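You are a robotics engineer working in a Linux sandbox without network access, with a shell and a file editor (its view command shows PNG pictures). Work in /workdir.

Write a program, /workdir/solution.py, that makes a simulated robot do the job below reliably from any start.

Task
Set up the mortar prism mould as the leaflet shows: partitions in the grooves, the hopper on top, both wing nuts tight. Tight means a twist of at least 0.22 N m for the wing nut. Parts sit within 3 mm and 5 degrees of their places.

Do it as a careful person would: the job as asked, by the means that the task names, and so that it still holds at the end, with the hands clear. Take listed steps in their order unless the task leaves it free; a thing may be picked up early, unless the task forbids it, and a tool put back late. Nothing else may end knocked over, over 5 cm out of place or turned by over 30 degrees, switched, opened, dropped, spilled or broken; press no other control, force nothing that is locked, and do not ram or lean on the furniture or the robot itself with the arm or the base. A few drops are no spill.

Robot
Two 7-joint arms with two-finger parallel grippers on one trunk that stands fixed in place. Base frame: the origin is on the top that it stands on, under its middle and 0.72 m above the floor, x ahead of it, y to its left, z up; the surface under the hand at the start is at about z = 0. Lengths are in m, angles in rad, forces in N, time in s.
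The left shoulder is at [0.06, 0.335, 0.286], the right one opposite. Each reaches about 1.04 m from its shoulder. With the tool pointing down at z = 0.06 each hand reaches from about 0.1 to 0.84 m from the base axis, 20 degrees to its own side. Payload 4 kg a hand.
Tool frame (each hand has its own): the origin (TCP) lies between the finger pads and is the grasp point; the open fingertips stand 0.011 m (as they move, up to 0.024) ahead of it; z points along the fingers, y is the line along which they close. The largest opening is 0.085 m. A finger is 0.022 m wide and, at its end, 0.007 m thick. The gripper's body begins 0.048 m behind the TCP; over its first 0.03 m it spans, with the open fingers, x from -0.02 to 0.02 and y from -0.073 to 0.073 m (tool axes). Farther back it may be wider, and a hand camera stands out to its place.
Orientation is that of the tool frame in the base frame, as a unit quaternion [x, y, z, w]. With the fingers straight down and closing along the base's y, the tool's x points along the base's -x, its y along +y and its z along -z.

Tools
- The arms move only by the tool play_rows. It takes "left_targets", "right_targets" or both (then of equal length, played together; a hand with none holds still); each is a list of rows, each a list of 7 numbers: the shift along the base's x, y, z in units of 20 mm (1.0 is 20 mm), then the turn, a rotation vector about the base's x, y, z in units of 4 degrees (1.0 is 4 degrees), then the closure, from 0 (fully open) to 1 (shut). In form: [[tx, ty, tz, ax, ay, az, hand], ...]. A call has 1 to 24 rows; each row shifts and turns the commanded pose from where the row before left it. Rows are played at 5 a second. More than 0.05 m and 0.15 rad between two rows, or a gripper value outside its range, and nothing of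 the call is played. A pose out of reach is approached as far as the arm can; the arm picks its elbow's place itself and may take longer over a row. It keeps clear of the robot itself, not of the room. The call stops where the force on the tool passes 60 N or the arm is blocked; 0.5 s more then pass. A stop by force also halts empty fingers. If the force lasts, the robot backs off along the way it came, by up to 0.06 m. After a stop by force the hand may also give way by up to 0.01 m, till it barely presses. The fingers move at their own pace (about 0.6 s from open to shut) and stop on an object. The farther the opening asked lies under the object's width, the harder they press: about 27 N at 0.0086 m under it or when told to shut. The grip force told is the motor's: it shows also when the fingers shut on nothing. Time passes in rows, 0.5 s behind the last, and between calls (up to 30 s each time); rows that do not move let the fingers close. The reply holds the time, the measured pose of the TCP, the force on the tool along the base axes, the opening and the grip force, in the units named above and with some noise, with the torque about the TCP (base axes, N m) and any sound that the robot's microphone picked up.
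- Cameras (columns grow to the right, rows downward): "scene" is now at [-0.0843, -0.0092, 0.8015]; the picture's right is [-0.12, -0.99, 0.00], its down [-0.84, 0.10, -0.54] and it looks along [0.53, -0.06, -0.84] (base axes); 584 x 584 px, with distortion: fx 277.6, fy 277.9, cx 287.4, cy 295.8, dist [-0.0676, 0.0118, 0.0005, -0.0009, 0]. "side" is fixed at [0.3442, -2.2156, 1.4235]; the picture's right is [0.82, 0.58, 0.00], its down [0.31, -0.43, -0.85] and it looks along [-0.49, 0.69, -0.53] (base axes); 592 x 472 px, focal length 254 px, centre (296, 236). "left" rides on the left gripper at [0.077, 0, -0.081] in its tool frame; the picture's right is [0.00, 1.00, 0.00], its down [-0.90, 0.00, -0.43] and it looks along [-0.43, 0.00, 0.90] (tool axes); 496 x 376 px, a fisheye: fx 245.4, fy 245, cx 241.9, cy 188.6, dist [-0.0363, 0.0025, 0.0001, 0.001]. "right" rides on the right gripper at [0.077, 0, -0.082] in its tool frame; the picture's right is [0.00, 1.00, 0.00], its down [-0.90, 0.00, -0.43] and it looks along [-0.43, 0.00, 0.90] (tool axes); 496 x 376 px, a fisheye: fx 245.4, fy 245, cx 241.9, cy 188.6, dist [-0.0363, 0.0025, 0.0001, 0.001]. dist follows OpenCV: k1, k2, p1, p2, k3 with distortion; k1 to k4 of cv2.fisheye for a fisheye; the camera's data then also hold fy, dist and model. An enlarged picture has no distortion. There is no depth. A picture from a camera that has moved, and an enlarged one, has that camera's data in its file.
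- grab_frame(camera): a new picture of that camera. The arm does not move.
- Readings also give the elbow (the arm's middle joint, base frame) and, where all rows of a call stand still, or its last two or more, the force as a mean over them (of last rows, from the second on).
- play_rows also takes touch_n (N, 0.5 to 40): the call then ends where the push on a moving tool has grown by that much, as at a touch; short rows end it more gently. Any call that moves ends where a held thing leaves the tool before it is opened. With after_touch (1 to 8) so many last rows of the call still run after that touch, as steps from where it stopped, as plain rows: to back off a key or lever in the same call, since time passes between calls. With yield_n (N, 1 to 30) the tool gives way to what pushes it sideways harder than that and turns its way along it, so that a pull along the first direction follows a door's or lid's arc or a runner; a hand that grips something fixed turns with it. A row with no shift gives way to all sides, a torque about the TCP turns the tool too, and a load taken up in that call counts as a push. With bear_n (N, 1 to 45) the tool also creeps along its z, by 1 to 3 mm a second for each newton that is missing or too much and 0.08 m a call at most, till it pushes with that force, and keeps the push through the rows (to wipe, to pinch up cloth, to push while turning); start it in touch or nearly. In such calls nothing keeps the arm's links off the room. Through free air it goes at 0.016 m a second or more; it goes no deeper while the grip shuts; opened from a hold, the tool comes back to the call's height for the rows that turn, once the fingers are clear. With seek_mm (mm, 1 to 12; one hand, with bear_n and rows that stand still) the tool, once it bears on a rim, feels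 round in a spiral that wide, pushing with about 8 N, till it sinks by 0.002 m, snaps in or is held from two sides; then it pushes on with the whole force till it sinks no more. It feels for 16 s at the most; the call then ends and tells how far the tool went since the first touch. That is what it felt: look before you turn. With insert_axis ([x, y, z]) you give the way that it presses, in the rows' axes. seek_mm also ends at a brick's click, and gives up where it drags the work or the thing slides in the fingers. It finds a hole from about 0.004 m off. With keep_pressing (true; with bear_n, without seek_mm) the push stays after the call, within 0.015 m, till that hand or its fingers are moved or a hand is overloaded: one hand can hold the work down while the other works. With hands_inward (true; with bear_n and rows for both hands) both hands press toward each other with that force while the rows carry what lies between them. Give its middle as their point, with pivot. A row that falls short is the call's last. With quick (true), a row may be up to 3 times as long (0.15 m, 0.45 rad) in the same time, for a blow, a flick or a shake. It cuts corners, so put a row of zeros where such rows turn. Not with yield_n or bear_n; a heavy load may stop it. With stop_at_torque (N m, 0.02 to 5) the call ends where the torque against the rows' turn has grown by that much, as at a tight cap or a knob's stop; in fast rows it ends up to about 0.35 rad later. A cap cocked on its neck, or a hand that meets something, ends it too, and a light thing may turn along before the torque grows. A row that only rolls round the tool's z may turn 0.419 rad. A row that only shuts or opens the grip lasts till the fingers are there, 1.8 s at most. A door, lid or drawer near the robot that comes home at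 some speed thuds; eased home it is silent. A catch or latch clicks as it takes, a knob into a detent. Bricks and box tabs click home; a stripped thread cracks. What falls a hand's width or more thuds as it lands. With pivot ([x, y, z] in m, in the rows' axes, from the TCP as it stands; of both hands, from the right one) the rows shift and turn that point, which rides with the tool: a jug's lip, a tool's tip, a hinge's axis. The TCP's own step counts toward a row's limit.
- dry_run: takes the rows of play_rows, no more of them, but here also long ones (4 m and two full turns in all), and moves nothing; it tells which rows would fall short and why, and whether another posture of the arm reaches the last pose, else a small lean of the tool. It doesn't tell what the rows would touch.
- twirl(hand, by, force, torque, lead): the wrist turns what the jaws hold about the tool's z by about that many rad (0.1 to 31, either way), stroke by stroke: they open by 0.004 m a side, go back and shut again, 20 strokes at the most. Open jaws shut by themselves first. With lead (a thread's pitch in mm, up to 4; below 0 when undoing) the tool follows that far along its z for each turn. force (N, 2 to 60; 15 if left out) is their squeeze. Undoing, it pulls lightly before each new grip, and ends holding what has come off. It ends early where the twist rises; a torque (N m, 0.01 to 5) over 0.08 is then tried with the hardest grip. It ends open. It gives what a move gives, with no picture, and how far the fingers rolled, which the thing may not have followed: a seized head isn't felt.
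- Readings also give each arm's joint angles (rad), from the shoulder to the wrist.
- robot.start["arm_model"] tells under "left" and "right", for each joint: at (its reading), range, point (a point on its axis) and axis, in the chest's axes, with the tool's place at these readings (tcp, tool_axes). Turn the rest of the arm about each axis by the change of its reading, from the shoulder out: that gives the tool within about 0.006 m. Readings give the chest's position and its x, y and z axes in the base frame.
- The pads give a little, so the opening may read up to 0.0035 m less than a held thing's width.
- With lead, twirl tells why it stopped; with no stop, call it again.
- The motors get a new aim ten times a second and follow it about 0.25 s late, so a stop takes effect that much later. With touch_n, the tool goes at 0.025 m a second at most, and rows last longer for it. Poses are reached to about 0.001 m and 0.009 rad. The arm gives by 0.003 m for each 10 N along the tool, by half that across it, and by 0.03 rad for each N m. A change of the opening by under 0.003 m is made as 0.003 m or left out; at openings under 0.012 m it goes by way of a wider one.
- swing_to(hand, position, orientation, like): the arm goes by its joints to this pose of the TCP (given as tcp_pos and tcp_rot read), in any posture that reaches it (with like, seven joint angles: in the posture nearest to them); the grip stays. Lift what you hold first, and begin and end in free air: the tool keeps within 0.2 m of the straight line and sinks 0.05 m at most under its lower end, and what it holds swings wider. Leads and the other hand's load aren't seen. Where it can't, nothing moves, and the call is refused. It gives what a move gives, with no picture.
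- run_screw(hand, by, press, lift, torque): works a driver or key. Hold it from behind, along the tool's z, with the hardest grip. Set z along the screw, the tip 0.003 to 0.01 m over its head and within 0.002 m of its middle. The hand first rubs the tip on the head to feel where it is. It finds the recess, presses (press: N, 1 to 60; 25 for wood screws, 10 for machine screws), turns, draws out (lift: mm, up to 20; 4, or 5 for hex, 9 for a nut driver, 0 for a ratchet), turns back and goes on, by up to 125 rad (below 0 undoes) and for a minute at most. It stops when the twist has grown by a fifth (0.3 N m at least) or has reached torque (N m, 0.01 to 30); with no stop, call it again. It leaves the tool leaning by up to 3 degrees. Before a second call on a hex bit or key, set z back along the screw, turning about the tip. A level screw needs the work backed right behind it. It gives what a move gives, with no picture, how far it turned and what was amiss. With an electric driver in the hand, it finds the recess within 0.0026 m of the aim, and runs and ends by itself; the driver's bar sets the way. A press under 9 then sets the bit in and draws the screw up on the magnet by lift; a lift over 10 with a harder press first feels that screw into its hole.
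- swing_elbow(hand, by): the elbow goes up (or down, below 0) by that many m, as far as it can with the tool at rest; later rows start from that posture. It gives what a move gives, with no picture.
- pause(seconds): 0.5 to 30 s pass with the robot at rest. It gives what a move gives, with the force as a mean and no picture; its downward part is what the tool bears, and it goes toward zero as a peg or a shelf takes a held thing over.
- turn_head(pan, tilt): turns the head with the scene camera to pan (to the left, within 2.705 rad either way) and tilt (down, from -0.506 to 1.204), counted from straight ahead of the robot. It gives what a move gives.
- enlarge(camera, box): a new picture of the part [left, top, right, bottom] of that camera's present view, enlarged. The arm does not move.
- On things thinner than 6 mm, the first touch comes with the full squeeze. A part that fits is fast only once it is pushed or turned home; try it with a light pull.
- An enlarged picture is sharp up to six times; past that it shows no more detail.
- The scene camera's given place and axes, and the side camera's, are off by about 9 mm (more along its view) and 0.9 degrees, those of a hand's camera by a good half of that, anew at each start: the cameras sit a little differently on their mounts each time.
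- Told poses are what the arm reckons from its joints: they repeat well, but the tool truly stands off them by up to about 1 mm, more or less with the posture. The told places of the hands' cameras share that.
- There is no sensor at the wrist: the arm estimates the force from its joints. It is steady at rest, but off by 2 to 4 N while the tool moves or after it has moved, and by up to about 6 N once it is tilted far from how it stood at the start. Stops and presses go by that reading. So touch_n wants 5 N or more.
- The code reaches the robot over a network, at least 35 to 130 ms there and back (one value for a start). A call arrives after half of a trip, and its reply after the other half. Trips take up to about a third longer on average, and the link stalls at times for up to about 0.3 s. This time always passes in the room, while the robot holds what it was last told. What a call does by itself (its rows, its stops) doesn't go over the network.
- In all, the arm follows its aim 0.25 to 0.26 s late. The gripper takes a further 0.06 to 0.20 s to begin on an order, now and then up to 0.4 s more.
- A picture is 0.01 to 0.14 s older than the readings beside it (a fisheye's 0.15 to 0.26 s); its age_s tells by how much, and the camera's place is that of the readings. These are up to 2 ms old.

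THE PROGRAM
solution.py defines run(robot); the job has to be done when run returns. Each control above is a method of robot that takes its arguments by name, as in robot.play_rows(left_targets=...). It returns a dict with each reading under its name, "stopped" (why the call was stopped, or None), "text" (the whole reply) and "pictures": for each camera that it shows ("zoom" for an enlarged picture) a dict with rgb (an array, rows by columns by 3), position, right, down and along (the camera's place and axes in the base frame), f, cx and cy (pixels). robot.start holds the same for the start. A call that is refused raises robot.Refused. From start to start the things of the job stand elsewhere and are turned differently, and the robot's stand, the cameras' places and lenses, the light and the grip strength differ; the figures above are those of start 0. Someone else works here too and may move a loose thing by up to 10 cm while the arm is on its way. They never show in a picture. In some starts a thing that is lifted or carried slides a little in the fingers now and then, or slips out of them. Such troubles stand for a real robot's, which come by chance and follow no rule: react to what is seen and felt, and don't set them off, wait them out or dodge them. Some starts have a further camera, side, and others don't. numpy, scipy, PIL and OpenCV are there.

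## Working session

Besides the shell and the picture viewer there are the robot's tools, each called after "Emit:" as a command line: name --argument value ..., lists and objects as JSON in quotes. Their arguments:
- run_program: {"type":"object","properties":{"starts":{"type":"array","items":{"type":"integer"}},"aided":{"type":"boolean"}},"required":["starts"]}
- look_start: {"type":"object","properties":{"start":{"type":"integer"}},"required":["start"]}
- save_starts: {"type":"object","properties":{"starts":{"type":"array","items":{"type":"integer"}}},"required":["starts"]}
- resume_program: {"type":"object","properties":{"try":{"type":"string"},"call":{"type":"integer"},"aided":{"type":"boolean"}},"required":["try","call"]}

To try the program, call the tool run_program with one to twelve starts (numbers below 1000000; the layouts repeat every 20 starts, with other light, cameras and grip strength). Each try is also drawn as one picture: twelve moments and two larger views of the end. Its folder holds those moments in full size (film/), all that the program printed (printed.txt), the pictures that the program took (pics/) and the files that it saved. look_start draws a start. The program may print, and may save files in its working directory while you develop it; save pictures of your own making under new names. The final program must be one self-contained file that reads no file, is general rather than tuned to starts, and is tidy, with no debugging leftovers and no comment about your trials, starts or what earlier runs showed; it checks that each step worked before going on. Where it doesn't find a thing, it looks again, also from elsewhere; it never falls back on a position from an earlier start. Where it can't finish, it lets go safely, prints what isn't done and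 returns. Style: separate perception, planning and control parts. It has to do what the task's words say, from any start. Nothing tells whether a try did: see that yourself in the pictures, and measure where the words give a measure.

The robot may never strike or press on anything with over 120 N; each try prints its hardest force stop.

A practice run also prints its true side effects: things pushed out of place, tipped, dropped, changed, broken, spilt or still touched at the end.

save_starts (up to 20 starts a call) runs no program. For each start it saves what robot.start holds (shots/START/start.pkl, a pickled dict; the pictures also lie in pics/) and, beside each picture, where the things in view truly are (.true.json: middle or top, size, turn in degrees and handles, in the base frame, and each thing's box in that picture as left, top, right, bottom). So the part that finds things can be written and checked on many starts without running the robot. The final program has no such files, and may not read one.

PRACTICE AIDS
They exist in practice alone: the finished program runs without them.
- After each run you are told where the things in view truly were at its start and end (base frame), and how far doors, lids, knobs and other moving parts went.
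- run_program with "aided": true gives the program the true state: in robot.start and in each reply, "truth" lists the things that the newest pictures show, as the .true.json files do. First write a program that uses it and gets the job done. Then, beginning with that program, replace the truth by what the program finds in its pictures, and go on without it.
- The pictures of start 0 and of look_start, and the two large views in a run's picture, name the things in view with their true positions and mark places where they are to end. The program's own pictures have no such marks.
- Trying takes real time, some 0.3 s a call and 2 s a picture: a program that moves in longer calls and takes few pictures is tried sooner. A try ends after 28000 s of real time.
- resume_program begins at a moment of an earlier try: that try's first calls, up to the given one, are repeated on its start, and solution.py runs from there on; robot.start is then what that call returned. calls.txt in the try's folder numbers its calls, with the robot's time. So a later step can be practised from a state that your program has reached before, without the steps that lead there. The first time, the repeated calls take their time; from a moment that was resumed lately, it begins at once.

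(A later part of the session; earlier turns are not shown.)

```bash
cd /workdir/dev/src; cat e_view.py f_colour.py g_find.py
```

```text
# ======================================================================
# Perception: pictures, and fitting a shape's edges to them
# ======================================================================


class Mount:
    """How a camera truly sits, as a correction to its told pose."""

    def __init__(self):
        self.error = np.eye(4)


class View:
    """One picture with its camera. `blinds` (solids) and `arms` (spheres) are the robot in it."""

    def __init__(self, picture, mount, blinds=None, arms=None):
        self.rgb = np.asarray(picture["rgb"])
        self.height, self.width = self.rgb.shape[:2]
        axes = np.array([picture["right"], picture["down"], picture["along"]]).T
        self.told = pose(picture["position"], Rotation.from_matrix(axes).as_matrix())
        self.mount = mount
        self.blinds, self.arms = blinds or Solids(), arms or Spheres()
        self.f = np.array([picture["f"], picture.get("fy", picture["f"])])
        self.centre = np.array([picture["cx"], picture["cy"]])
        self.model, self.dist = picture.get("model"), picture.get("dist")
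        if self.model is None:
            self.centre = self.centre - 0.5
        self.smooth = cv2.GaussianBlur(self.rgb.astype(np.float32), (0, 0), 0.7)
        self.tone = np.log(self.smooth + 25)

    @property
    def camera(self):
        return self.told @ self.mount.error

    @property
    def eye(self):
        return self.camera[:3, 3]

    def colours(self):
        return Colours(self)

    def clear(self):
        """The pixels that show the room and not the robot."""
        hidden = silhouette(self.project(self.blinds.corners()), (self.height, self.width))
        away = np.linalg.norm(self.arms.centres - self.eye, axis=1)
        ahead = (self.arms.centres - self.eye) @ self.camera[:3, 2]
        for pixel, radius, reach, depth in zip(self.project(self.arms.centres), self.arms.radii, away, ahead):
            if depth > 0.3 * reach:
                size = self.f[0] * radius / reach * (reach / depth) ** (0.5 if self.model == "fisheye" else 1.5)
                cv2.circle(hidden, (int(pixel[0]), int(pixel[1])), int(size), 1, -1)
        hidden = cv2.dilate(hidden, disc(int(0.025 * self.f[0])))
        return self.inside(np.moveaxis(np.indices(hidden.shape)[::-1], 0, 2)) & (hidden == 0)

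    def project(self, points, camera=None):
        p = apply(inverse(self.camera if camera is None else camera), points)
        if self.model == "fisheye":
            radius = np.maximum(np.hypot(p[..., 0], p[..., 1]), 1e-9)
            angle = np.arctan2(radius, p[..., 2])
            bent = angle * np.polyval([*self.dist[::-1], 1], angle ** 2)
            flat = p[..., :2] * np.where(angle < 1.6, bent / radius, 1e4)[..., None]
        else:
            flat = p[..., :2] / np.maximum(p[..., 2:], 1e-4)
            if self.model == "radial":
                square = np.minimum((flat ** 2).sum(-1, keepdims=True), 3.0)
                flat = flat * (1 + square * (self.dist[0] + square * self.dist[1]))
        return self.centre + self.f * flat

    def locate(self, pixel, height):
        """The point at that height which shows at the pixel."""
        wanted = (np.asarray(pixel, float) - self.centre) / self.f
        flat = wanted.copy()
        for _ in range(12):
            shown = (self.project(np.r_[flat, 1.0], np.eye(4)) - self.centre) / self.f
            flat += (wanted - shown) * (1 + flat @ flat * (self.model == "fisheye")) ** 0.7
        ray = self.camera[:3, :3] @ np.r_[flat, 1.0]
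        return self.eye + ray * (height - self.eye[2]) / min(ray[2], -0.05)

    def inside(self, pixels, border=2):
        inside = ((pixels > border) & (pixels < (self.width - 1 - border, self.height - 1 - border))).all(-1)
        if self.model == "fisheye":
            inside &= np.linalg.norm(pixels - self.centre, axis=-1) < 0.97 * self.f[0]
        return inside

    def sees(self, points, others=None):
        """Which of the points are in the picture and not hidden."""
        seen = self.inside(self.project(points))
        screens = self.blinds if others is None else self.blinds + others
        seen[seen] = ~screens.hide(points[seen], self.eye)
        return seen


def disc(radius):
    return cv2.getStructuringElement(cv2.MORPH_ELLIPSE, (2 * radius + 1,) * 2)


def silhouette(pieces, size):
    """A mask of the convex pieces, each given by the pixels of its corners."""
    mask = np.zeros(size, np.uint8)
    for corners in (np.clip(pieces, -4000, 4000) * 8).astype(np.int32):
        cv2.fillConvexPoly(mask, cv2.convexHull(corners), 1, shift=3)
    return mask


def sample(image, pixels):
    """The image at a two-dimensional array of pixel places."""
    pixels = np.clip(pixels, -9, 9999).astype(np.float32)
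    return cv2.remap(image, pixels[..., 0], pixels[..., 1], cv2.INTER_LINEAR, borderMode=cv2.BORDER_REPLICATE)


class EdgeProfiles:
    """The picture's edge strength across each visible edge point of a shape."""

    STEPS = np.arange(-20, 21)

    def __init__(self, view, shape, T, reach, others):
        rows = shape.edges(apply(inverse(T), view.eye))
        screens = shape.solids.grown(-0.3 * MM).at(T) + others.grown(0.5 * MM)
        rows = rows[view.sees(apply(T, rows[:, :3]), screens)]
        self.points, tangents, self.outward, self.weights = rows[:, :3], rows[:, 3:6], rows[:, 6:9], rows[:, 9]
        self.view, self.count = view, len(rows)
        if not self.count:
            return
        placed = apply(T, self.points)
        self.pixels = view.project(placed)
        along = unit(view.project(apply(T, self.points + 0.1 * MM * tangents)) - self.pixels)
        self.normals = along[:, ::-1] * (1, -1)
        self.scale = view.f[0] / np.maximum(apply(inverse(view.camera), placed)[:, 2], 0.02)
        stride = np.maximum(reach * self.scale / 14, 0.5)
        self.offsets = stride[:, None] * self.STEPS
        across = self.pixels[:, None] + self.offsets[..., None] * self.normals[:, None]
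        span = np.maximum(stride, 1.0)[:, None, None] * self.normals[:, None]
        slope = sum(sample(view.tone, across + span + side * along[:, None])
                    - sample(view.tone, across - span + side * along[:, None]) for side in (-1.5, 0, 1.5)) / 3
        strength = np.sqrt((slope ** 2).mean(axis=2))
        before, after = np.roll(strength, 1, axis=1), np.roll(strength, -1, axis=1)
        peak = (strength > before) & (strength >= after) & view.inside(across)
        peak[:, [0, -1]] = False
        bend = np.minimum(before - 2 * strength + after, -1e-6)
        self.offsets = self.offsets + peak * stride[:, None] * 0.5 * (before - after) / bend
        self.peaks = peak * strength ** 2 / (strength ** 2 + 0.07 ** 2) * (0.5 + 0.5 * np.minimum(strength / 0.4, 1))

    def shifts(self, T, swell, camera=None):
        """How far, in pixels, each edge point moves across its edge under another pose."""
        points = apply(T, self.points + swell * self.outward)
        return ((self.view.project(points, camera) - self.pixels) * self.normals).sum(1)


class Fit:
    """A fitted pose, the share of its edges that the pictures show, and its uncertainty."""

    def __init__(self, T, support=0.0, count=0, sigma=np.full(6, np.inf)):
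        self.pose, self.support, self.count, self.sigma = T, support, count, sigma


def fit_shape(views, shape, guess, sigma, reach, others=None, mount=None, prior=None):
    """Fit a shape's pose, and a camera's mount if given, to the edges in the views.

    The pose may leave `prior` (the guess by default) by about `sigma`: three shifts and three
    turns in its own frame. Edges are sought as far as `reach` from their guessed places. Bevels
    and glare make a thing look a little thinner or thicker, so that swell is fitted too.
    """
    others = Solids() if others is None else others
    prior = guess if prior is None else prior
    sigma = np.array([*sigma, *([5 * MM] * 3 + [0.7 * DEG] * 3 if mount else []), 0.3 * MM])
    poses = [inverse(prior) @ guess] + ([mount.error] if mount else [])
    x = np.concatenate([np.r_[T[:3, 3], Rotation.from_matrix(T[:3, :3]).as_rotvec()] for T in poses] + [[0.0]])

    def shifts(profiles, x):
        T = prior @ small_motion(x)
        error = small_motion(x[6:]) if mount else None
        return np.concatenate([p.shifts(T, x[-1], p.view.told @ error if p.view.mount is mount else None)
                               for p in profiles])

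    for window in (reach, max(reach / 2.5, 0.6 * MM), 0.5 * MM):
        profiles = [EdgeProfiles(v, shape, prior @ small_motion(x), window, others) for v in views]
        profiles = [p for p in profiles if p.count]
        if not profiles:
            return Fit(guess)
        now = shifts(profiles, x)
        J = np.stack([(shifts(profiles, x + step) - now) / 1e-5 for step in 1e-5 * np.eye(len(x))], axis=1)
        offsets, peaks, scale, weights = (np.concatenate([getattr(p, name) for p in profiles])
                                          for name in ("offsets", "peaks", "scale", "weights"))
        offsets = offsets - now[:, None]
        noise = np.hypot(0.5, 0.15 * MM * scale)
        change = np.zeros(len(x))
        for width in np.geomspace(0.7 * window, 0.25 * window, 8):
            spread = np.hypot(noise, width * scale)
            likely = peaks * np.exp(-0.5 * ((offsets - (J @ change)[:, None]) / spread[:, None]) ** 2)
            total = likely.sum(1)
            target = (likely * offsets).sum(1) / np.maximum(total, 1e-9)
            trust = weights * total / (total + 0.15) / spread ** 2 / 4
            normal = (J.T * trust) @ J + np.diag(sigma ** -2.0)
            change = np.linalg.solve(normal, J.T @ (trust * target) - x / sigma ** 2)
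        x = x + change
        if mount:
            mount.error = small_motion(x[6:])
    close = np.abs(offsets - (J @ change)[:, None]) < 2.2 * noise[:, None]
    support = np.average(np.minimum((peaks * close).max(1) / 0.4, 1), weights=weights)
    return Fit(prior @ small_motion(x), float(support), len(weights), np.sqrt(np.diag(np.linalg.inv(normal)))[:6])


class Colours:
    """A picture's pixels sorted by material. Colours are judged against the bench top's own."""

    def __init__(self, view):
        red, green, blue = np.moveaxis(np.log(view.smooth + 12), 2, 0)
        reddish, yellowish = red - green, green - blue
        bench = self.surely_bench(reddish + yellowish, (np.abs(reddish - yellowish) < 0.15) & (green > 4))
        reddish, yellowish, light = (c - np.median(c[bench]) for c in (reddish, yellowish, green))
        warm = reddish + yellowish
        self.bench = (np.abs(warm) < 0.13) & (np.abs(reddish - yellowish) < 0.11) & (np.abs(light + 0.1) < 0.5)
        self.pale = (warm < -0.13) & (reddish > -0.25) & (light > -0.45)
        self.red = reddish - yellowish > 0.22
        self.green = (reddish - yellowish < -0.2) & (reddish < -0.25)
        self.gold = (yellowish > 0.3) & (yellowish - reddish > 0.25) & ~self.green
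        self.black = (light < -0.55) & (warm < -0.1) & ~self.green

    @staticmethod
    def surely_bench(warmth, dull):
        """Of the dull colours that fill much of the picture, the bench top's is the warmest."""
        counts, edges = np.histogram(warmth[dull], np.arange(0.1, 0.56, 0.01))
        counts = ndimage.gaussian_filter1d(counts.astype(float), 2.5, mode="nearest")
        peaks = np.flatnonzero((counts[1:-1] > counts[:-2]) & (counts[1:-1] >= counts[2:])) + 1
        peaks = peaks[counts[peaks] > 0.25 * counts[peaks].max(initial=0)]
        bench = dull & (np.abs(warmth - (edges[peaks[-1]] if len(peaks) else 0.3)) < 0.06)
        return bench | (bench.sum() < 50)


# ======================================================================
# Perception: finding the parts and the room
# ======================================================================


class Thing:
    """A part as it was seen. `frame` is the level frame of its rest."""

    def __init__(self, kind, rest, frame, score=0.0):
        self.kind, self.rest, self.frame, self.score = kind, rest, frame, score

    @property
    def pose(self):
        return self.frame @ self.rest.lay

    @property
    def place(self):
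        return self.frame[:3, 3]

    @property
    def solids(self):
        return self.rest.shape.solids.at(self.frame)

    @property
    def points(self):
        return apply(self.frame, self.rest.shape.points)

    def fitted(self, views, reach, others=None, mount=None):
        """The thing with its pose fitted to the views; its score is the share of edges seen."""
        rest, size = self.rest, np.abs(self.rest.shape.points).max()
        prior = flat_pose(*self.place[:2], rest.height, yaw_of(self.frame))
        sigma = [2 * reach, 2 * reach, *rest.play, 2 * reach / size if rest.period else 1e-4]
        fit = fit_shape(views, rest.shape, self.frame, sigma, reach, others, mount, prior)
        return Thing(self.kind, rest, fit.pose, fit.support * min(fit.count / 30, 1))


def match_blob(view, kind, blob):
    """The poses of a part whose silhouettes suit a mask, the best first; the score is the overlap."""
    rows, columns = np.nonzero(blob)
    centre = np.array([columns.mean(), rows.mean()])
    zoom = 30 / (np.hypot(columns - centre[0], rows - centre[1]).max() + 1)
    size, middle = (96, 96), np.array([48.0, 48.0])
    smooth = cv2.GaussianBlur(blob.astype(np.float32), (0, 0), 0.4 / min(zoom, 1))
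    seen = cv2.warpAffine(smooth, np.c_[zoom * np.eye(2), middle - zoom * centre], size) > 0.5

    def trial(rest, corners, spot, yaw):
        pieces = (view.project(apply(flat_pose(*spot, yaw), corners)) - centre) * zoom + middle
        moments = cv2.moments(silhouette(pieces, size))
        off = middle - np.array([moments["m10"], moments["m01"]]) / max(moments["m00"], 1)
        drawn = silhouette(pieces + off, size) > 0
        return (drawn & seen).sum() / max((drawn | seen).sum(), 1), yaw, off

    matches = []
    for rest in kind.rests:
        corners = rest.shape.solids.corners()
        spot = view.locate(centre, rest.height + corners[..., 2].mean())
        spot[2] = rest.height
        coarse = [trial(rest, corners, spot, yaw) for yaw in np.arange(0, rest.period + 1e-6, 15 * DEG)[:24]]
        coarse.sort(key=lambda t: -t[0])
        rivals = [t for t in coarse if abs(wrap(t[1] - coarse[0][1], rest.period or 1)) > 0.6]
        for _, rough, off in coarse[:1] + rivals[:1]:
            near = view.locate(view.project(spot) + off / zoom, rest.height)
            steps = np.linspace(-8, 8, 7) * DEG if rest.period else [0]
            overlap, yaw, off = max((trial(rest, corners, near, rough + s) for s in steps), key=lambda t: t[0])
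            near = view.locate(view.project(near) + off / zoom, rest.height)
            matches.append(Thing(kind, rest, flat_pose(*near, yaw), overlap))
    return sorted(matches, key=lambda thing: -thing.score)


def find_by_colour(view, kind):
    """For each patch of the part's colour and about its size, the poses that suit it."""
    rest = kind.rests[0]
    mask = (getattr(view.colours, kind.colour) & view.clear).astype(np.uint8)
    pixel = view.eye[2] / view.f[0]
    mask = cv2.morphologyEx(mask, cv2.MORPH_CLOSE, disc(int(np.clip(2 * MM / pixel, 1, 8))))
    if kind is not HOPPER:
        mask = ndimage.binary_fill_holes(mask).astype(np.uint8)
    count, labels, stats, centres = cv2.connectedComponentsWithStats(mask)
    found = []
    for i in np.flatnonzero(stats[1:, cv2.CC_STAT_AREA] >= 12) + 1:
        spot = view.locate(centres[i], rest.height)
        pixels = view.project(apply(pose(spot), rest.shape.solids.corners()))
        expected = cv2.contourArea(cv2.convexHull(np.clip(pixels, -4000, 4000).reshape(-1, 2).astype(np.float32)))
        if 0.2 < stats[i, cv2.CC_STAT_AREA] / max(expected, 1) < 1.8 and within_reach(spot):
            found.append(match_blob(view, kind, labels == i))
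    return found


def within_reach(point):
    return point[0] > -0.05 and np.hypot(point[0] - 0.06, abs(point[1]) - 0.335) < 0.75


class BenchMap:
    """The bench from above: where any view shows its bare top, and where something pale stands."""

    STEP = 0.003

    def __init__(self, views):
        xs, ys = np.arange(-0.05, 1.0, self.STEP), np.arange(-0.9, 0.9, self.STEP)
        self.cells = np.stack(np.broadcast_arrays(xs[:, None], ys[None], 0.0), axis=2)
        bench, pale, seen = np.zeros((3, len(xs), len(ys)))
        for view in views:
            layers = np.dstack([view.colours.bench, view.colours.pale, view.clear]) & view.clear[..., None]
            pixels = view.project(self.cells)
            steep = np.linalg.norm(self.cells - view.eye, axis=2) < 2.5 * view.eye[2]
            votes = (sample(layers.astype(np.float32), pixels) > 0.6) & steep[..., None]
            bench, pale, seen = bench + votes[..., 0], pale + votes[..., 1], seen + votes[..., 2]
        self.seen = seen > 0
        self.bare = self.patches((bench > 0) & (bench >= pale), 2, 0.01)
        self.pale, self.paleness = (pale > 0) & ~self.bare, pale / np.maximum(seen, 1)

    def patches(self, mask, radius, area):
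        """The mask without its thin parts and its patches under that area."""
        mask = cv2.morphologyEx(mask.astype(np.uint8), cv2.MORPH_OPEN, disc(radius))
        count, labels, stats, _ = cv2.connectedComponentsWithStats(mask)
        return (stats[:, cv2.CC_STAT_AREA] * self.STEP ** 2 > area)[labels] & (mask > 0)

    def boundary(self, region, beyond, bearings):
        """The straight line along which `region` best gives way to `beyond`, facing one of the bearings.

        Returns a level frame on that line, with x across it, and the ends of the stretch along its y.
        """
        rim = region & ~ndimage.binary_erosion(region, border_value=1)
        rim = self.cells[rim & (cv2.dilate(beyond.astype(np.uint8), disc(3)) > 0)][:, :2]
        bulk = self.cells[::4, ::4][region[::4, ::4]][:, :2]
        ticks, best = np.arange(-1.5, 1.5, self.STEP), (0, 0, 0)
        for bearing in bearings:
            normal = np.array([np.cos(bearing), np.sin(bearing)])
            on_line = ndimage.gaussian_filter1d(np.histogram(rim @ normal, ticks)[0].astype(float), 1.5)
            past = len(bulk) - np.roll(np.cumsum(np.histogram(bulk @ normal, ticks)[0]), -4)
            score = on_line - 0.05 * past
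            best = max(best, (score.max(), bearing, ticks[score.argmax()] + self.STEP))
        frame = turn(Z, best[1]) @ shift(best[2])
        along = rim[np.abs(rim @ frame[:2, 0] - best[2]) < 0.012] @ frame[:2, 1]
        return (frame, along.min(), along.max()) if best[0] > 4 else (frame, 0.0, 0.0)

    def pale_share(self, frame, near, far, start, end):
        """How pale the views show a rectangle of that frame."""
        x, y, _ = np.moveaxis(apply(inverse(frame), self.cells), 2, 0)
        strip = self.seen & (x > near) & (x < far) & (y > start) & (y < end)
        return self.paleness[strip].mean() if strip.sum() > 500 else 0.0

    def walls(self):
        """Walls stand where the bare top ends along a straight line, with something pale beyond."""
        walls = Solids()
        for side, paleness in ((-90, 0.8), (0, 0.6), (90, 0.8)):
            frame, start, end = self.boundary(self.bare, self.pale, np.arange(side - 15, side + 15, 0.25) * DEG)
            if end - start > 0.2 and self.pale_share(frame, 0.03, 0.15, start, end) > paleness:
                walls += box(0, 1, -2, 2, -0.1, 2).at(frame)
        return walls

    def leaflets(self, walls):
        """Leaflets are large pale patches within the walls. They lean back from their feet."""
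        inside = np.ones(self.pale.shape, bool)
        for frame, half in zip(walls.poses, walls.halves):
            inside &= apply(inverse(frame), self.cells)[..., 0] < -half[0] - 0.02
        labels, count = ndimage.label(self.patches(self.pale & inside, 1, 0.012))
        leaflets = Solids()
        for sheet in (labels == i + 1 for i in range(count)):
            frame, start, end = self.boundary(sheet, self.bare, np.arange(150, 210, 0.5) * DEG)
            if frame[0, 3] > 0.2 and end - start > 0.08 and self.pale_share(frame, -0.22, -0.005, start, end) > 0.6:
                sides = start - 0.005, end + 0.005
                leaflets += (box(-0.03, 0, *sides, 0, 0.3).at(frame @ turn(Y, -LEAFLET_LEAN))
                             + box(-0.2, -0.1, *sides, 0, 0.28).at(frame))
        return leaflets

    def room(self):
        walls = self.walls()
        return walls + self.leaflets(walls)
```

```bash
cd /workdir/dev/src; cat p_kin.py q_route.py r_scene.py t_control.py v_survey.py
```

```text
# ======================================================================
# Planning: the arms' kinematics, clearances and routes
# ======================================================================


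class Kinematics:
    """One 7-joint arm, from the robot's own account of its joints."""

    def __init__(self, model, chest):
        self.at = np.array(model["at"])
        self.limits = np.array(model["range"])
        self.points = apply(chest, model["point"])
        self.axes = unit(np.array(model["axis"]) @ chest[:3, :3].T)
        tool = Rotation.from_matrix(np.array(model["tool_axes"]).T).as_matrix()
        self.tool = chest @ pose(model["tcp"], tool)
        upright, points, axes = (a[0] for a in self.forward(np.zeros((1, 7))))
        self.signs = np.sign(axes[:, 1] + axes[:, 2])
        self.shoulder = np.array([points[0, 0], points[0, 1], points[1, 2]])
        self.upper = points[3, 2] - points[1, 2]
        self.fore = points[5, 2] - points[3, 2]
        self.hand = upright[2, 3] - points[5, 2]
        self.upright = upright[:3, :3]

    def forward(self, q):
        """Tool poses, joint points and joint axes for rows of joint angles."""
        n = len(q)
        R, t = np.tile(np.eye(3), (n, 1, 1)), np.zeros((n, 3))
        points, axes = np.empty((n, 7, 3)), np.empty((n, 7, 3))
        for j in range(7):
            points[:, j] = R @ self.points[j] + t
            axes[:, j] = R @ self.axes[j]
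            K = np.cross(np.eye(3), self.axes[j])
            angle = (q[:, j] - self.at[j])[:, None, None]
            R = R @ (np.eye(3) + np.sin(angle) * K + (1 - np.cos(angle)) * (K @ K))
            t = points[:, j] - R @ self.points[j]
        T = np.tile(np.eye(4), (n, 1, 1))
        T[:, :3, :3] = R @ self.tool[:3, :3]
        T[:, :3, 3] = R @ self.tool[:3, 3] + t
        return T, points, axes

    def settle(self, q, T, steps=4):
        """The least change of the joints q that brings the tool to T, and the error left."""
        q = np.array(q, float)
        for step in range(steps + 1):
            now, points, axes = self.forward(q)
            spin = Rotation.from_matrix(T[..., :3, :3] @ now[:, :3, :3].transpose(0, 2, 1))
            error = np.hstack([T[..., :3, 3] - now[:, :3, 3], spin.as_rotvec()])
            if step == steps:
                return q, np.linalg.norm(error, axis=1)
            J = np.concatenate([np.cross(axes, now[:, None, :3, 3] - points), axes], axis=2)
            gram = J.transpose(0, 2, 1) @ J + 1e-4 * np.eye(6)
            q += (J @ np.linalg.solve(gram, error[..., None]))[..., 0]

    def margin(self, q):
        """How far the joints are from their nearest limit."""
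        return np.minimum(q - self.limits[:, 0], self.limits[:, 1] - q).min(axis=-1)

    def postures(self, T, swivels):
        """Joint angles that reach T with the elbow swung that far from its highest place."""
        to_wrist = T[:3, 3] - self.hand * T[:3, 2] - self.shoulder
        reach = np.linalg.norm(to_wrist)
        bend = (reach ** 2 - self.upper ** 2 - self.fore ** 2) / (2 * self.upper * self.fore)
        if abs(bend) > 0.985:
            return np.empty((0, 7))
        way = to_wrist / reach
        up = unit(Z - way[2] * way)
        along = (reach ** 2 + self.upper ** 2 - self.fore ** 2) / (2 * reach)
        out = np.cos(swivels)[:, None] * up + np.sin(swivels)[:, None] * np.cross(way, up)
        elbow = along * way + np.sqrt(self.upper ** 2 - along ** 2) * out
        upper, fore = unit(elbow), unit(to_wrist - elbow)
        hinge = unit(np.cross(upper, fore))
        first = np.stack([np.cross(hinge, upper), hinge, upper], axis=2)
        second = np.stack([np.cross(hinge, fore), hinge, fore], axis=2)
        last = second.transpose(0, 2, 1) @ T[:3, :3] @ self.upright.T

        def angles(R, side):
            return np.stack([np.arctan2(side * R[:, 1, 2], side * R[:, 0, 2]),
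                             side * np.arccos(np.clip(R[:, 2, 2], -1, 1)),
                             np.arctan2(side * R[:, 2, 1], -side * R[:, 2, 0])], axis=1)

        elbows = np.full((len(swivels), 1), np.arccos(bend))
        q = np.vstack([np.hstack([angles(first, a), elbows, angles(last, b)])
                       for a in (1, -1) for b in (1, -1)]) * self.signs
        q = q[self.margin(q) > 0]
        if not len(q):
            return q
        q, error = self.settle(q, T, 3)
        return q[(error < 0.001) & (self.margin(q) > 0)]


JOINT_MARGIN = 0.12
LINK_CLEARANCE = 0.015
TRAVEL_CLEARANCE = 0.012
TRUNK = box(-0.16, 0.05, -0.05, 0.05, 0, 0.9)


def least_gap(solids, centres, radii):
    """For each row of sphere centres, the least distance of its spheres to the solids."""
    middle = (centres.min(axis=1) + centres.max(axis=1)) / 2
    extent = (np.linalg.norm(centres - middle[:, None], axis=2) + radii).max(axis=1)
    near = solids.gaps(middle) < extent + 0.05
    least = np.full(len(centres), 0.05)
    for i in np.flatnonzero(near.any(axis=1)):
        rows = near[i]
        gaps = solids.only([i]).gaps(centres[rows].reshape(-1, 3)).reshape(rows.sum(), -1) - radii
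        least[rows] = np.minimum(least[rows], gaps.min(axis=1))
    return least


def carried(body, poses):
    """The body's sphere centres at each of the poses."""
    poses = np.asarray(poses)
    return body.centres @ poses[:, :3, :3].transpose(0, 2, 1) + poses[:, None, :3, 3]


def body_gap(solids, body, poses):
    return least_gap(solids, carried(body, poses), body.radii)


def sphere_gap(centres, radii, others, other_radii):
    between = np.linalg.norm(centres[:, :, None] - others[..., None, :, :], axis=3)
    return (between - radii[:, None] - other_radii).min(axis=(1, 2))


def link_spheres(kinematics, q):
    """Sphere centres along upper arm, forearm and wrist for rows of joint angles, and their radii."""
    tools, points, _ = kinematics.forward(q)
    shoulder, elbow, wrist, flange = points[:, 1], points[:, 3], points[:, 5], points[:, 6]
    chain = [shoulder + s * (elbow - shoulder) for s in np.linspace(0.3, 1, 7)]
    chain += [elbow + s * (wrist - elbow) for s in np.linspace(0.2, 1, 7)]
    chain += [wrist + s * (flange - wrist) for s in np.linspace(0.3, 0.95, 4)]
    radii = [0.052] * 5 + [0.06, 0.072, 0.058] + [0.05] * 5 + [0.058] + [0.048] * 4
    return np.stack(chain, axis=1), np.array(radii), tools


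def straight(A, B, extra_turn=0.0, step=0.04, turn_step=0.13):
    """Tool poses from A to B; the roll about the tool's z is changed by extra_turn."""
    axis = np.cross(A[:3, 2], B[:3, 2])
    lean = unit(axis) * np.arctan2(np.linalg.norm(axis), A[:3, 2] @ B[:3, 2])
    rest = (Rotation.from_rotvec(lean).as_matrix() @ A[:3, :3]).T @ B[:3, :3]
    roll = np.arctan2(rest[1, 0], rest[0, 0]) + extra_turn
    if distance(A, B) < 1e-4 and np.linalg.norm(lean) < 1e-3:
        turn_step *= 2.5
    n = int(np.ceil(max(distance(A, B) / step, np.hypot(roll, np.linalg.norm(lean)) / turn_step, 1e-3)))
    shares = np.arange(1, n + 1)[:, None] / n
    poses = np.tile(np.eye(4), (n, 1, 1))
    poses[:, :3, 3] = A[:3, 3] + shares * (B[:3, 3] - A[:3, 3])
    poses[:, :3, :3] = (Rotation.from_rotvec(shares * lean).as_matrix() @ A[:3, :3]
                        @ Rotation.from_rotvec(shares * roll * Z).as_matrix())
    return list(poses)


def through(poses, step=0.04):
    return [T for A, B in zip(poses, poses[1:]) for T in straight(A, B, step=step)]


class Route:
    """Tool poses to follow, with at most one swing by the joints between two stretches."""

    def __init__(self, before, swing=None, after=()):
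        self.before, self.swing, self.after = list(before), swing, list(after)


class Router:
    """Finds postures and routes for one arm among fixed solids and the other arm."""

    def __init__(self, kinematics, solids, other_arm, body):
        self.kinematics, self.other_arm, self.body = kinematics, other_arm, body
        x, y, z = kinematics.shoulder
        self.inward = -np.sign(y)
        self.column = cylinder(x, y, 0.05, 0, z + 0.06)
        self.solids = solids + TRUNK + cylinder(x, -y, 0.052, 0, z + 0.06)

    def link_gap(self, q):
        """How far the arm's links are from everything, and the hand from the robot itself."""
        centres, radii, tools = link_spheres(self.kinematics, q)
        hand = carried(Spheres(self.body.centres[::4], self.body.radii[::4]), tools), self.body.radii[::4]
        other = self.other_arm.centres, self.other_arm.radii
        return np.min([least_gap(self.solids, centres, radii),
                       least_gap(self.column, centres[:, 10:], radii[10:]) + 0.01,
                       sphere_gap(centres, radii, *other), sphere_gap(*hand, *other) + 0.008,
                       sphere_gap(*hand, centres[:, :7], radii[:7])], axis=0)

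    def hand_gap(self, poses):
        return body_gap(self.solids + self.column, self.body, poses)

    def trace(self, q, poses):
        """The joint angles along tool poses, for each row of q, and whether the arm can follow."""
        trail, able = [], np.ones(len(q), bool)
        floor = np.minimum(JOINT_MARGIN, self.kinematics.margin(q) - 0.01)
        for T in poses:
            before = q
            q, error = self.kinematics.settle(q, T, 2)
            able &= (error < 0.002) & (self.kinematics.margin(q) > floor) & (np.abs(q - before).max(axis=1) < 0.45)
            trail.append(q)
            if not able.any():
                break
        return np.stack(trail, axis=1), able

    def postures(self, T, then=()):
        """Clear postures at T from which the tool can go on through `then`, the best first."""
        q = self.kinematics.postures(T, np.linspace(-1.5, 1.5, 21))
        q = q[self.kinematics.margin(q) > JOINT_MARGIN + 0.04]
        if not len(q):
            return q
        trail, able = self.trace(q, [T] + through([T, *then]))
        q, trail = q[able], trail[able]
        if not len(q):
            return q
        ends = trail[:, [0, trail.shape[1] // 2, -1]]
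        gap = self.link_gap(ends.reshape(-1, 7)).reshape(len(q), -1).min(axis=1)
        margin = self.kinematics.margin(trail).min(axis=1)
        elbow = self.kinematics.forward(q)[1][:, 3]
        cost = (-20 * gap - 2 * np.minimum(margin, 0.6) - 3 * elbow[:, 2] - self.inward * elbow[:, 1]
                + 0.8 * (q[:, 1] < 0) + 0.8 * (q[:, 5] < 0))
        order = np.argsort(cost)
        return q[order[gap[order] > LINK_CLEARANCE + 0.003]]

    def follows(self, q, poses, then=()):
        """The joint angles at the last pose, if the links stay clear all the way and through `then`."""
        trail, able = self.trace(q[None], poses + through([poses[-1], *then]))
        if not able[0]:
            return None
        gaps = self.link_gap(np.vstack([q, trail[0]]))
        return trail[0, len(poses) - 1] if gaps.min() > min(LINK_CLEARANCE, gaps[0] - MM) else None

    def route(self, q, start, goal, then=(), swings=True):
        """A clear route from the present pose to the goal, or None."""
        ends = self.hand_gap([start, goal])
        if ends[1] < 0:
            return None
        limits = np.minimum(ends - MM, TRAVEL_CLEARANCE)

        def clear(poses):
            away = np.linalg.norm(np.array(poses)[:, None, :3, 3] - [start[:3, 3], goal[:3, 3]], axis=2)
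            return (self.hand_gap(poses) > np.minimum((limits + 0.05 * away).min(axis=1), TRAVEL_CLEARANCE)).all()

        def raised(T, height, x=None, y=None):
            position = [T[0, 3] if x is None else x, T[1, 3] if y is None else y, max(T[2, 3], height)]
            return pose(position, T[:3, :3])

        mid_y = self.kinematics.shoulder[1] + 0.2 * self.inward
        stations = [(start, goal)] + [(raised(start, h), raised(goal, h)) for h in (0.15, 0.2, 0.3)]
        stations += [(raised(start, h, x, y), raised(goal, h, x, y))
                     for h in (0.2, 0.3) for x, y in ((0.36, None), (0.38, mid_y), (0.45, mid_y))]

        def legs(A, B):
            lift, drop = raised(start, A[2, 3]), raised(goal, B[2, 3])
            return through(distinct([start, lift, A]), 0.03), through(distinct([B, drop, goal]), 0.03)

        def distinct(poses):
            return poses[:1] + [B for A, B in zip(poses, poses[1:]) if distance(A, B) > MM]

        for A, B in stations:
            out, back = legs(A, B)
            roll = rotation_between(A, B) @ A[:3, 2]
            for extra in (0.0, -2 * np.pi * np.sign(roll)):
                poses = out + straight(A, B, extra) + back
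                if clear(poses) and self.follows(q, poses, then) is not None:
                    return Route(poses)

        arrivals = self.postures(goal, then) if swings else ()
        for A, B in stations[2:] if len(arrivals) else ():
            out, back = legs(A, B)
            first = self.follows(q, out) if out else q
            if first is None or not clear(out + [B] + back):
                continue
            trail, able = self.trace(arrivals[:12], [goal] + back[::-1] + [B])
            lasts = trail[able, -1]
            for last in lasts[np.argsort(np.arange(len(lasts)) * 0.15 + np.abs(lasts - first).max(axis=1))]:
                swing = np.linspace(first, last, 30)
                tools = self.kinematics.forward(swing)[0]
                stray = tools[:, :3, 3] - np.linspace(A[:3, 3], B[:3, 3], 30)
                gaps = self.link_gap(swing)
                if (np.linalg.norm(stray, axis=1).max() < 0.17 and tools[:, 2, 3].min() > min(A[2, 3], B[2, 3]) - 0.04
                        and gaps.min() > min(LINK_CLEARANCE, gaps[0] - MM) and clear(tools)
                        and self.follows(last, [B] + back, then) is not None):
                    return Route(out, (B, last), back)
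        return None


BENCH = box(-1, 2, -2, 2, -1, 0)


class Scene:
    """What is known of the room, the base plate and the parts."""

    def __init__(self):
        self.room, self.base, self.things = Solids(), None, []

    def solids(self, without=()):
        things = [thing for thing in (self.base, *self.things) if thing and thing not in without]
        return BENCH + self.room + union(thing.solids for thing in things)


# ======================================================================
# Control: one arm with its gripper and camera
# ======================================================================


class Setback(Exception):
    """A step did not go as planned."""


class Link:
    """The connection to the robot, with its newest readings."""

    def __init__(self, robot):
        self.robot, self.readings = robot, dict(robot.start)

    def call(self, name, **arguments):
        try:
            reply = getattr(self.robot, name)(**arguments)
        except self.robot.Refused as refusal:
            raise Setback(f"{name} was refused: {refusal}") from None
        self.readings.update(reply)
        return reply


class Arm:
    def __init__(self, link, side):
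        self.link, self.side = link, side
        start = link.robot.start
        chest = pose(start["chest position"], np.array(start["chest axes"]).T)
        self.kinematics = Kinematics(start["arm_model"][side], chest)
        self.mount = Mount()
        self.lens = View(start["pictures"][side], Mount())
        self.lens_in_tool = inverse(self.pose) @ self.lens.told
        self.closure = 1 - min(self.opening / FULL_OPENING, 1)
        self.load, self.other = None, None

    def reading(self, name):
        return self.link.readings[f"{self.side}_{name}"]

    @property
    def pose(self):
        return pose(self.reading("tcp_pos"), Rotation.from_quat(self.reading("tcp_rot")).as_matrix())

    @property
    def joints(self):
        return np.array(self.reading("joint angles"))

    @property
    def opening(self):
        return float(np.clip(self.reading("opening"), 0, FULL_OPENING))

    @property
    def force(self):
        return np.array(self.reading("ft_force"))

    def rows_to(self, poses):
        rows, last = [], self.pose
        for T in poses:
            rows.append([*(T[:3, 3] - last[:3, 3]) / 0.02, *rotation_between(last, T) / (4 * DEG), self.closure])
            last = T
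        return [[float(v) for v in row] for row in rows]

    def play(self, poses, **options):
        """Lead the tool through the poses. Returns why it stopped early, if it did."""
        for first in range(0, len(poses), 24):
            part = poses[first:first + 24]
            reply = self.link.call("play_rows", **{f"{self.side}_targets": self.rows_to(part)}, **options)
            if reply["stopped"]:
                return reply["stopped"]
        return None

    def set_opening(self, opening):
        self.closure = float(np.clip(1 - opening / FULL_OPENING, 0, 1))
        self.rest(1)

    def rest(self, rows=2, **options):
        still = [[0.0] * 6 + [self.closure]] * rows
        return self.link.call("play_rows", **{f"{self.side}_targets": still}, **options)["stopped"]

    def move(self, goal, step=0.03, **options):
        return self.play(straight(self.pose, goal, step=step), **options)

    def follow(self, route):
        stopped = self.play(route.before)
        if route.swing and not stopped:
            T, joints = route.swing
            stopped = self.link.call("swing_to", hand=self.side, position=T[:3, 3].tolist(), like=joints.tolist(),
                                     orientation=Rotation.from_matrix(T[:3, :3]).as_quat().tolist())["stopped"]
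        stopped = stopped or self.play(route.after)
        if stopped:
            raise Setback(f"the {self.side} arm was stopped: {stopped}")

    def links(self):
        """The arm from its foot to its wrist, as spheres."""
        centres, radii, _ = link_spheres(self.kinematics, self.joints[None])
        x, y, z = self.kinematics.shoulder
        return Spheres(centres[0], radii) + Spheres(lattice([x], [y], np.linspace(0.03, z, 7)), 0.05)

    def hand(self):
        """The hand and what it holds, as spheres in the tool frame."""
        return gripper_spheres(self.opening) + (self.load or Spheres())

    def body(self):
        return self.links() + self.hand().at(self.pose)

    def view(self, picture):
        return View(picture, self.mount, gripper_solids(self.opening).at(self.pose), self.links() + self.other.body())

    def look_around(self):
        """A whole picture from the hand's camera."""
        return self.view(self.link.call("grab_frame", camera=self.side)["pictures"][self.side])

    def look(self, points, margin=8):
        """An enlarged picture of the points from the hand's camera."""
        pixels = self.lens.project(points, self.pose @ self.lens_in_tool @ self.mount.error)
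        size = np.array([self.lens.width, self.lens.height])
        pixels = np.clip(pixels, 0, size)
        low, high = pixels.min(axis=0) - margin, pixels.max(axis=0) + margin
        half = np.clip((high - low).max() / 2, 42, 170)
        middle = np.clip((low + high) / 2, half, size - half)
        frame = [int(v) for v in (*(middle - half), *(middle + half))]
        picture = self.link.call("enlarge", camera=self.side, box=frame)["pictures"]["zoom"]
        return self.view(picture)


def downward(x, y, z, yaw):
    """The tool pointing down; at yaw 0 its camera is on the side of the base's +x."""
    return flat_pose(x, y, z, yaw) @ DOWN


class Cell:
    """The two arms and the scene that they work in."""

    def __init__(self, robot):
        self.link, self.scene = Link(robot), Scene()
        self.left, self.right = self.arms = Arm(self.link, "left"), Arm(self.link, "right")
        self.left.other, self.right.other = self.right, self.left

    def router(self, arm, without=()):
        return Router(arm.kinematics, self.scene.solids(without), arm.other.body(), arm.hand())

    def go(self, arm, goals, then=()):
        """Travel to the first of the goals that has a route, if possible one without a swing."""
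        router = self.router(arm)
        for swings in (False, True):
            for goal in goals:
                route = router.route(arm.joints, arm.pose, goal, then, swings)
                if route:
                    arm.follow(route)
                    return goal
        raise Setback(f"the {arm.side} arm finds no clear way")

    def hover(self, arm, x, y, z, yaw):
        """Bring the tool to about that place, pointing down, and let it come to rest."""
        inward = -np.sign(y - self.scene.base.place[1])
        self.go(arm, [downward(x + dx, y + inward * dy, z, yaw + turned * DEG)
                      for dy in (0, 0.04, 0.08) for dx in (0, 0.05) for turned in (0, -15, 15, -30, 30)])
        arm.rest(1)

    def first_look(self):
        pictures = self.link.robot.start["pictures"]
        self.start_views = [arm.view(pictures[arm.side]) for arm in self.arms]
        views = self.start_views + [View(pictures["scene"], Mount(), None, self.left.body() + self.right.body())]
        self.scene.room = BenchMap(views).room().grown(0.01)
        bases = [poses[0] for view in views for poses in find_by_colour(view, BASE)]
        base = max(bases, key=lambda thing: thing.score)
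        base.frame = flat_pose(*base.place, wrap(yaw_of(base.frame), np.pi))
        self.scene.base = base

    def calibrate(self, arm):
        """Fit the camera's mount, and the base plate, to three close views of the plate."""
        base, views = self.scene.base, []
        for yaw in (np.pi, np.pi / 2, 0):
            self.hover(arm, *base.place[:2], 0.19, yaw)
            views.append(arm.look(base.points, margin=20))
        found = [poses[0] for view in views for poses in find_by_colour(view, BASE) if poses[0].score > 0.85]
        if found and base.score < 1:
            yaw = np.mean([wrap(yaw_of(thing.frame), np.pi) for thing in found])
            base.frame = flat_pose(*np.mean([thing.place for thing in found], axis=0), yaw)
        for reach in (0.008, 0.003):
            base = base.fitted(views, reach, mount=arm.mount)
        self.scene.base = base
        return base

    def survey(self):
        views = []
        for arm, steps in ((self.right, (-0.38, -0.19, 0)), (self.left, (0.4, 0.2, 0))):
            x, y, _ = self.scene.base.place
            if arm is self.right:
                self.hover(self.left, x, y + 0.4, 0.28, np.pi)
            for step in steps:
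                self.hover(arm, x, y + step, 0.28, np.pi)
                views.append(arm.look_around())
            self.calibrate(arm)
            for step in steps[::-1]:
                self.hover(arm, x, y + step, 0.28, 0)
                views.append(arm.look_around())
        return views
```

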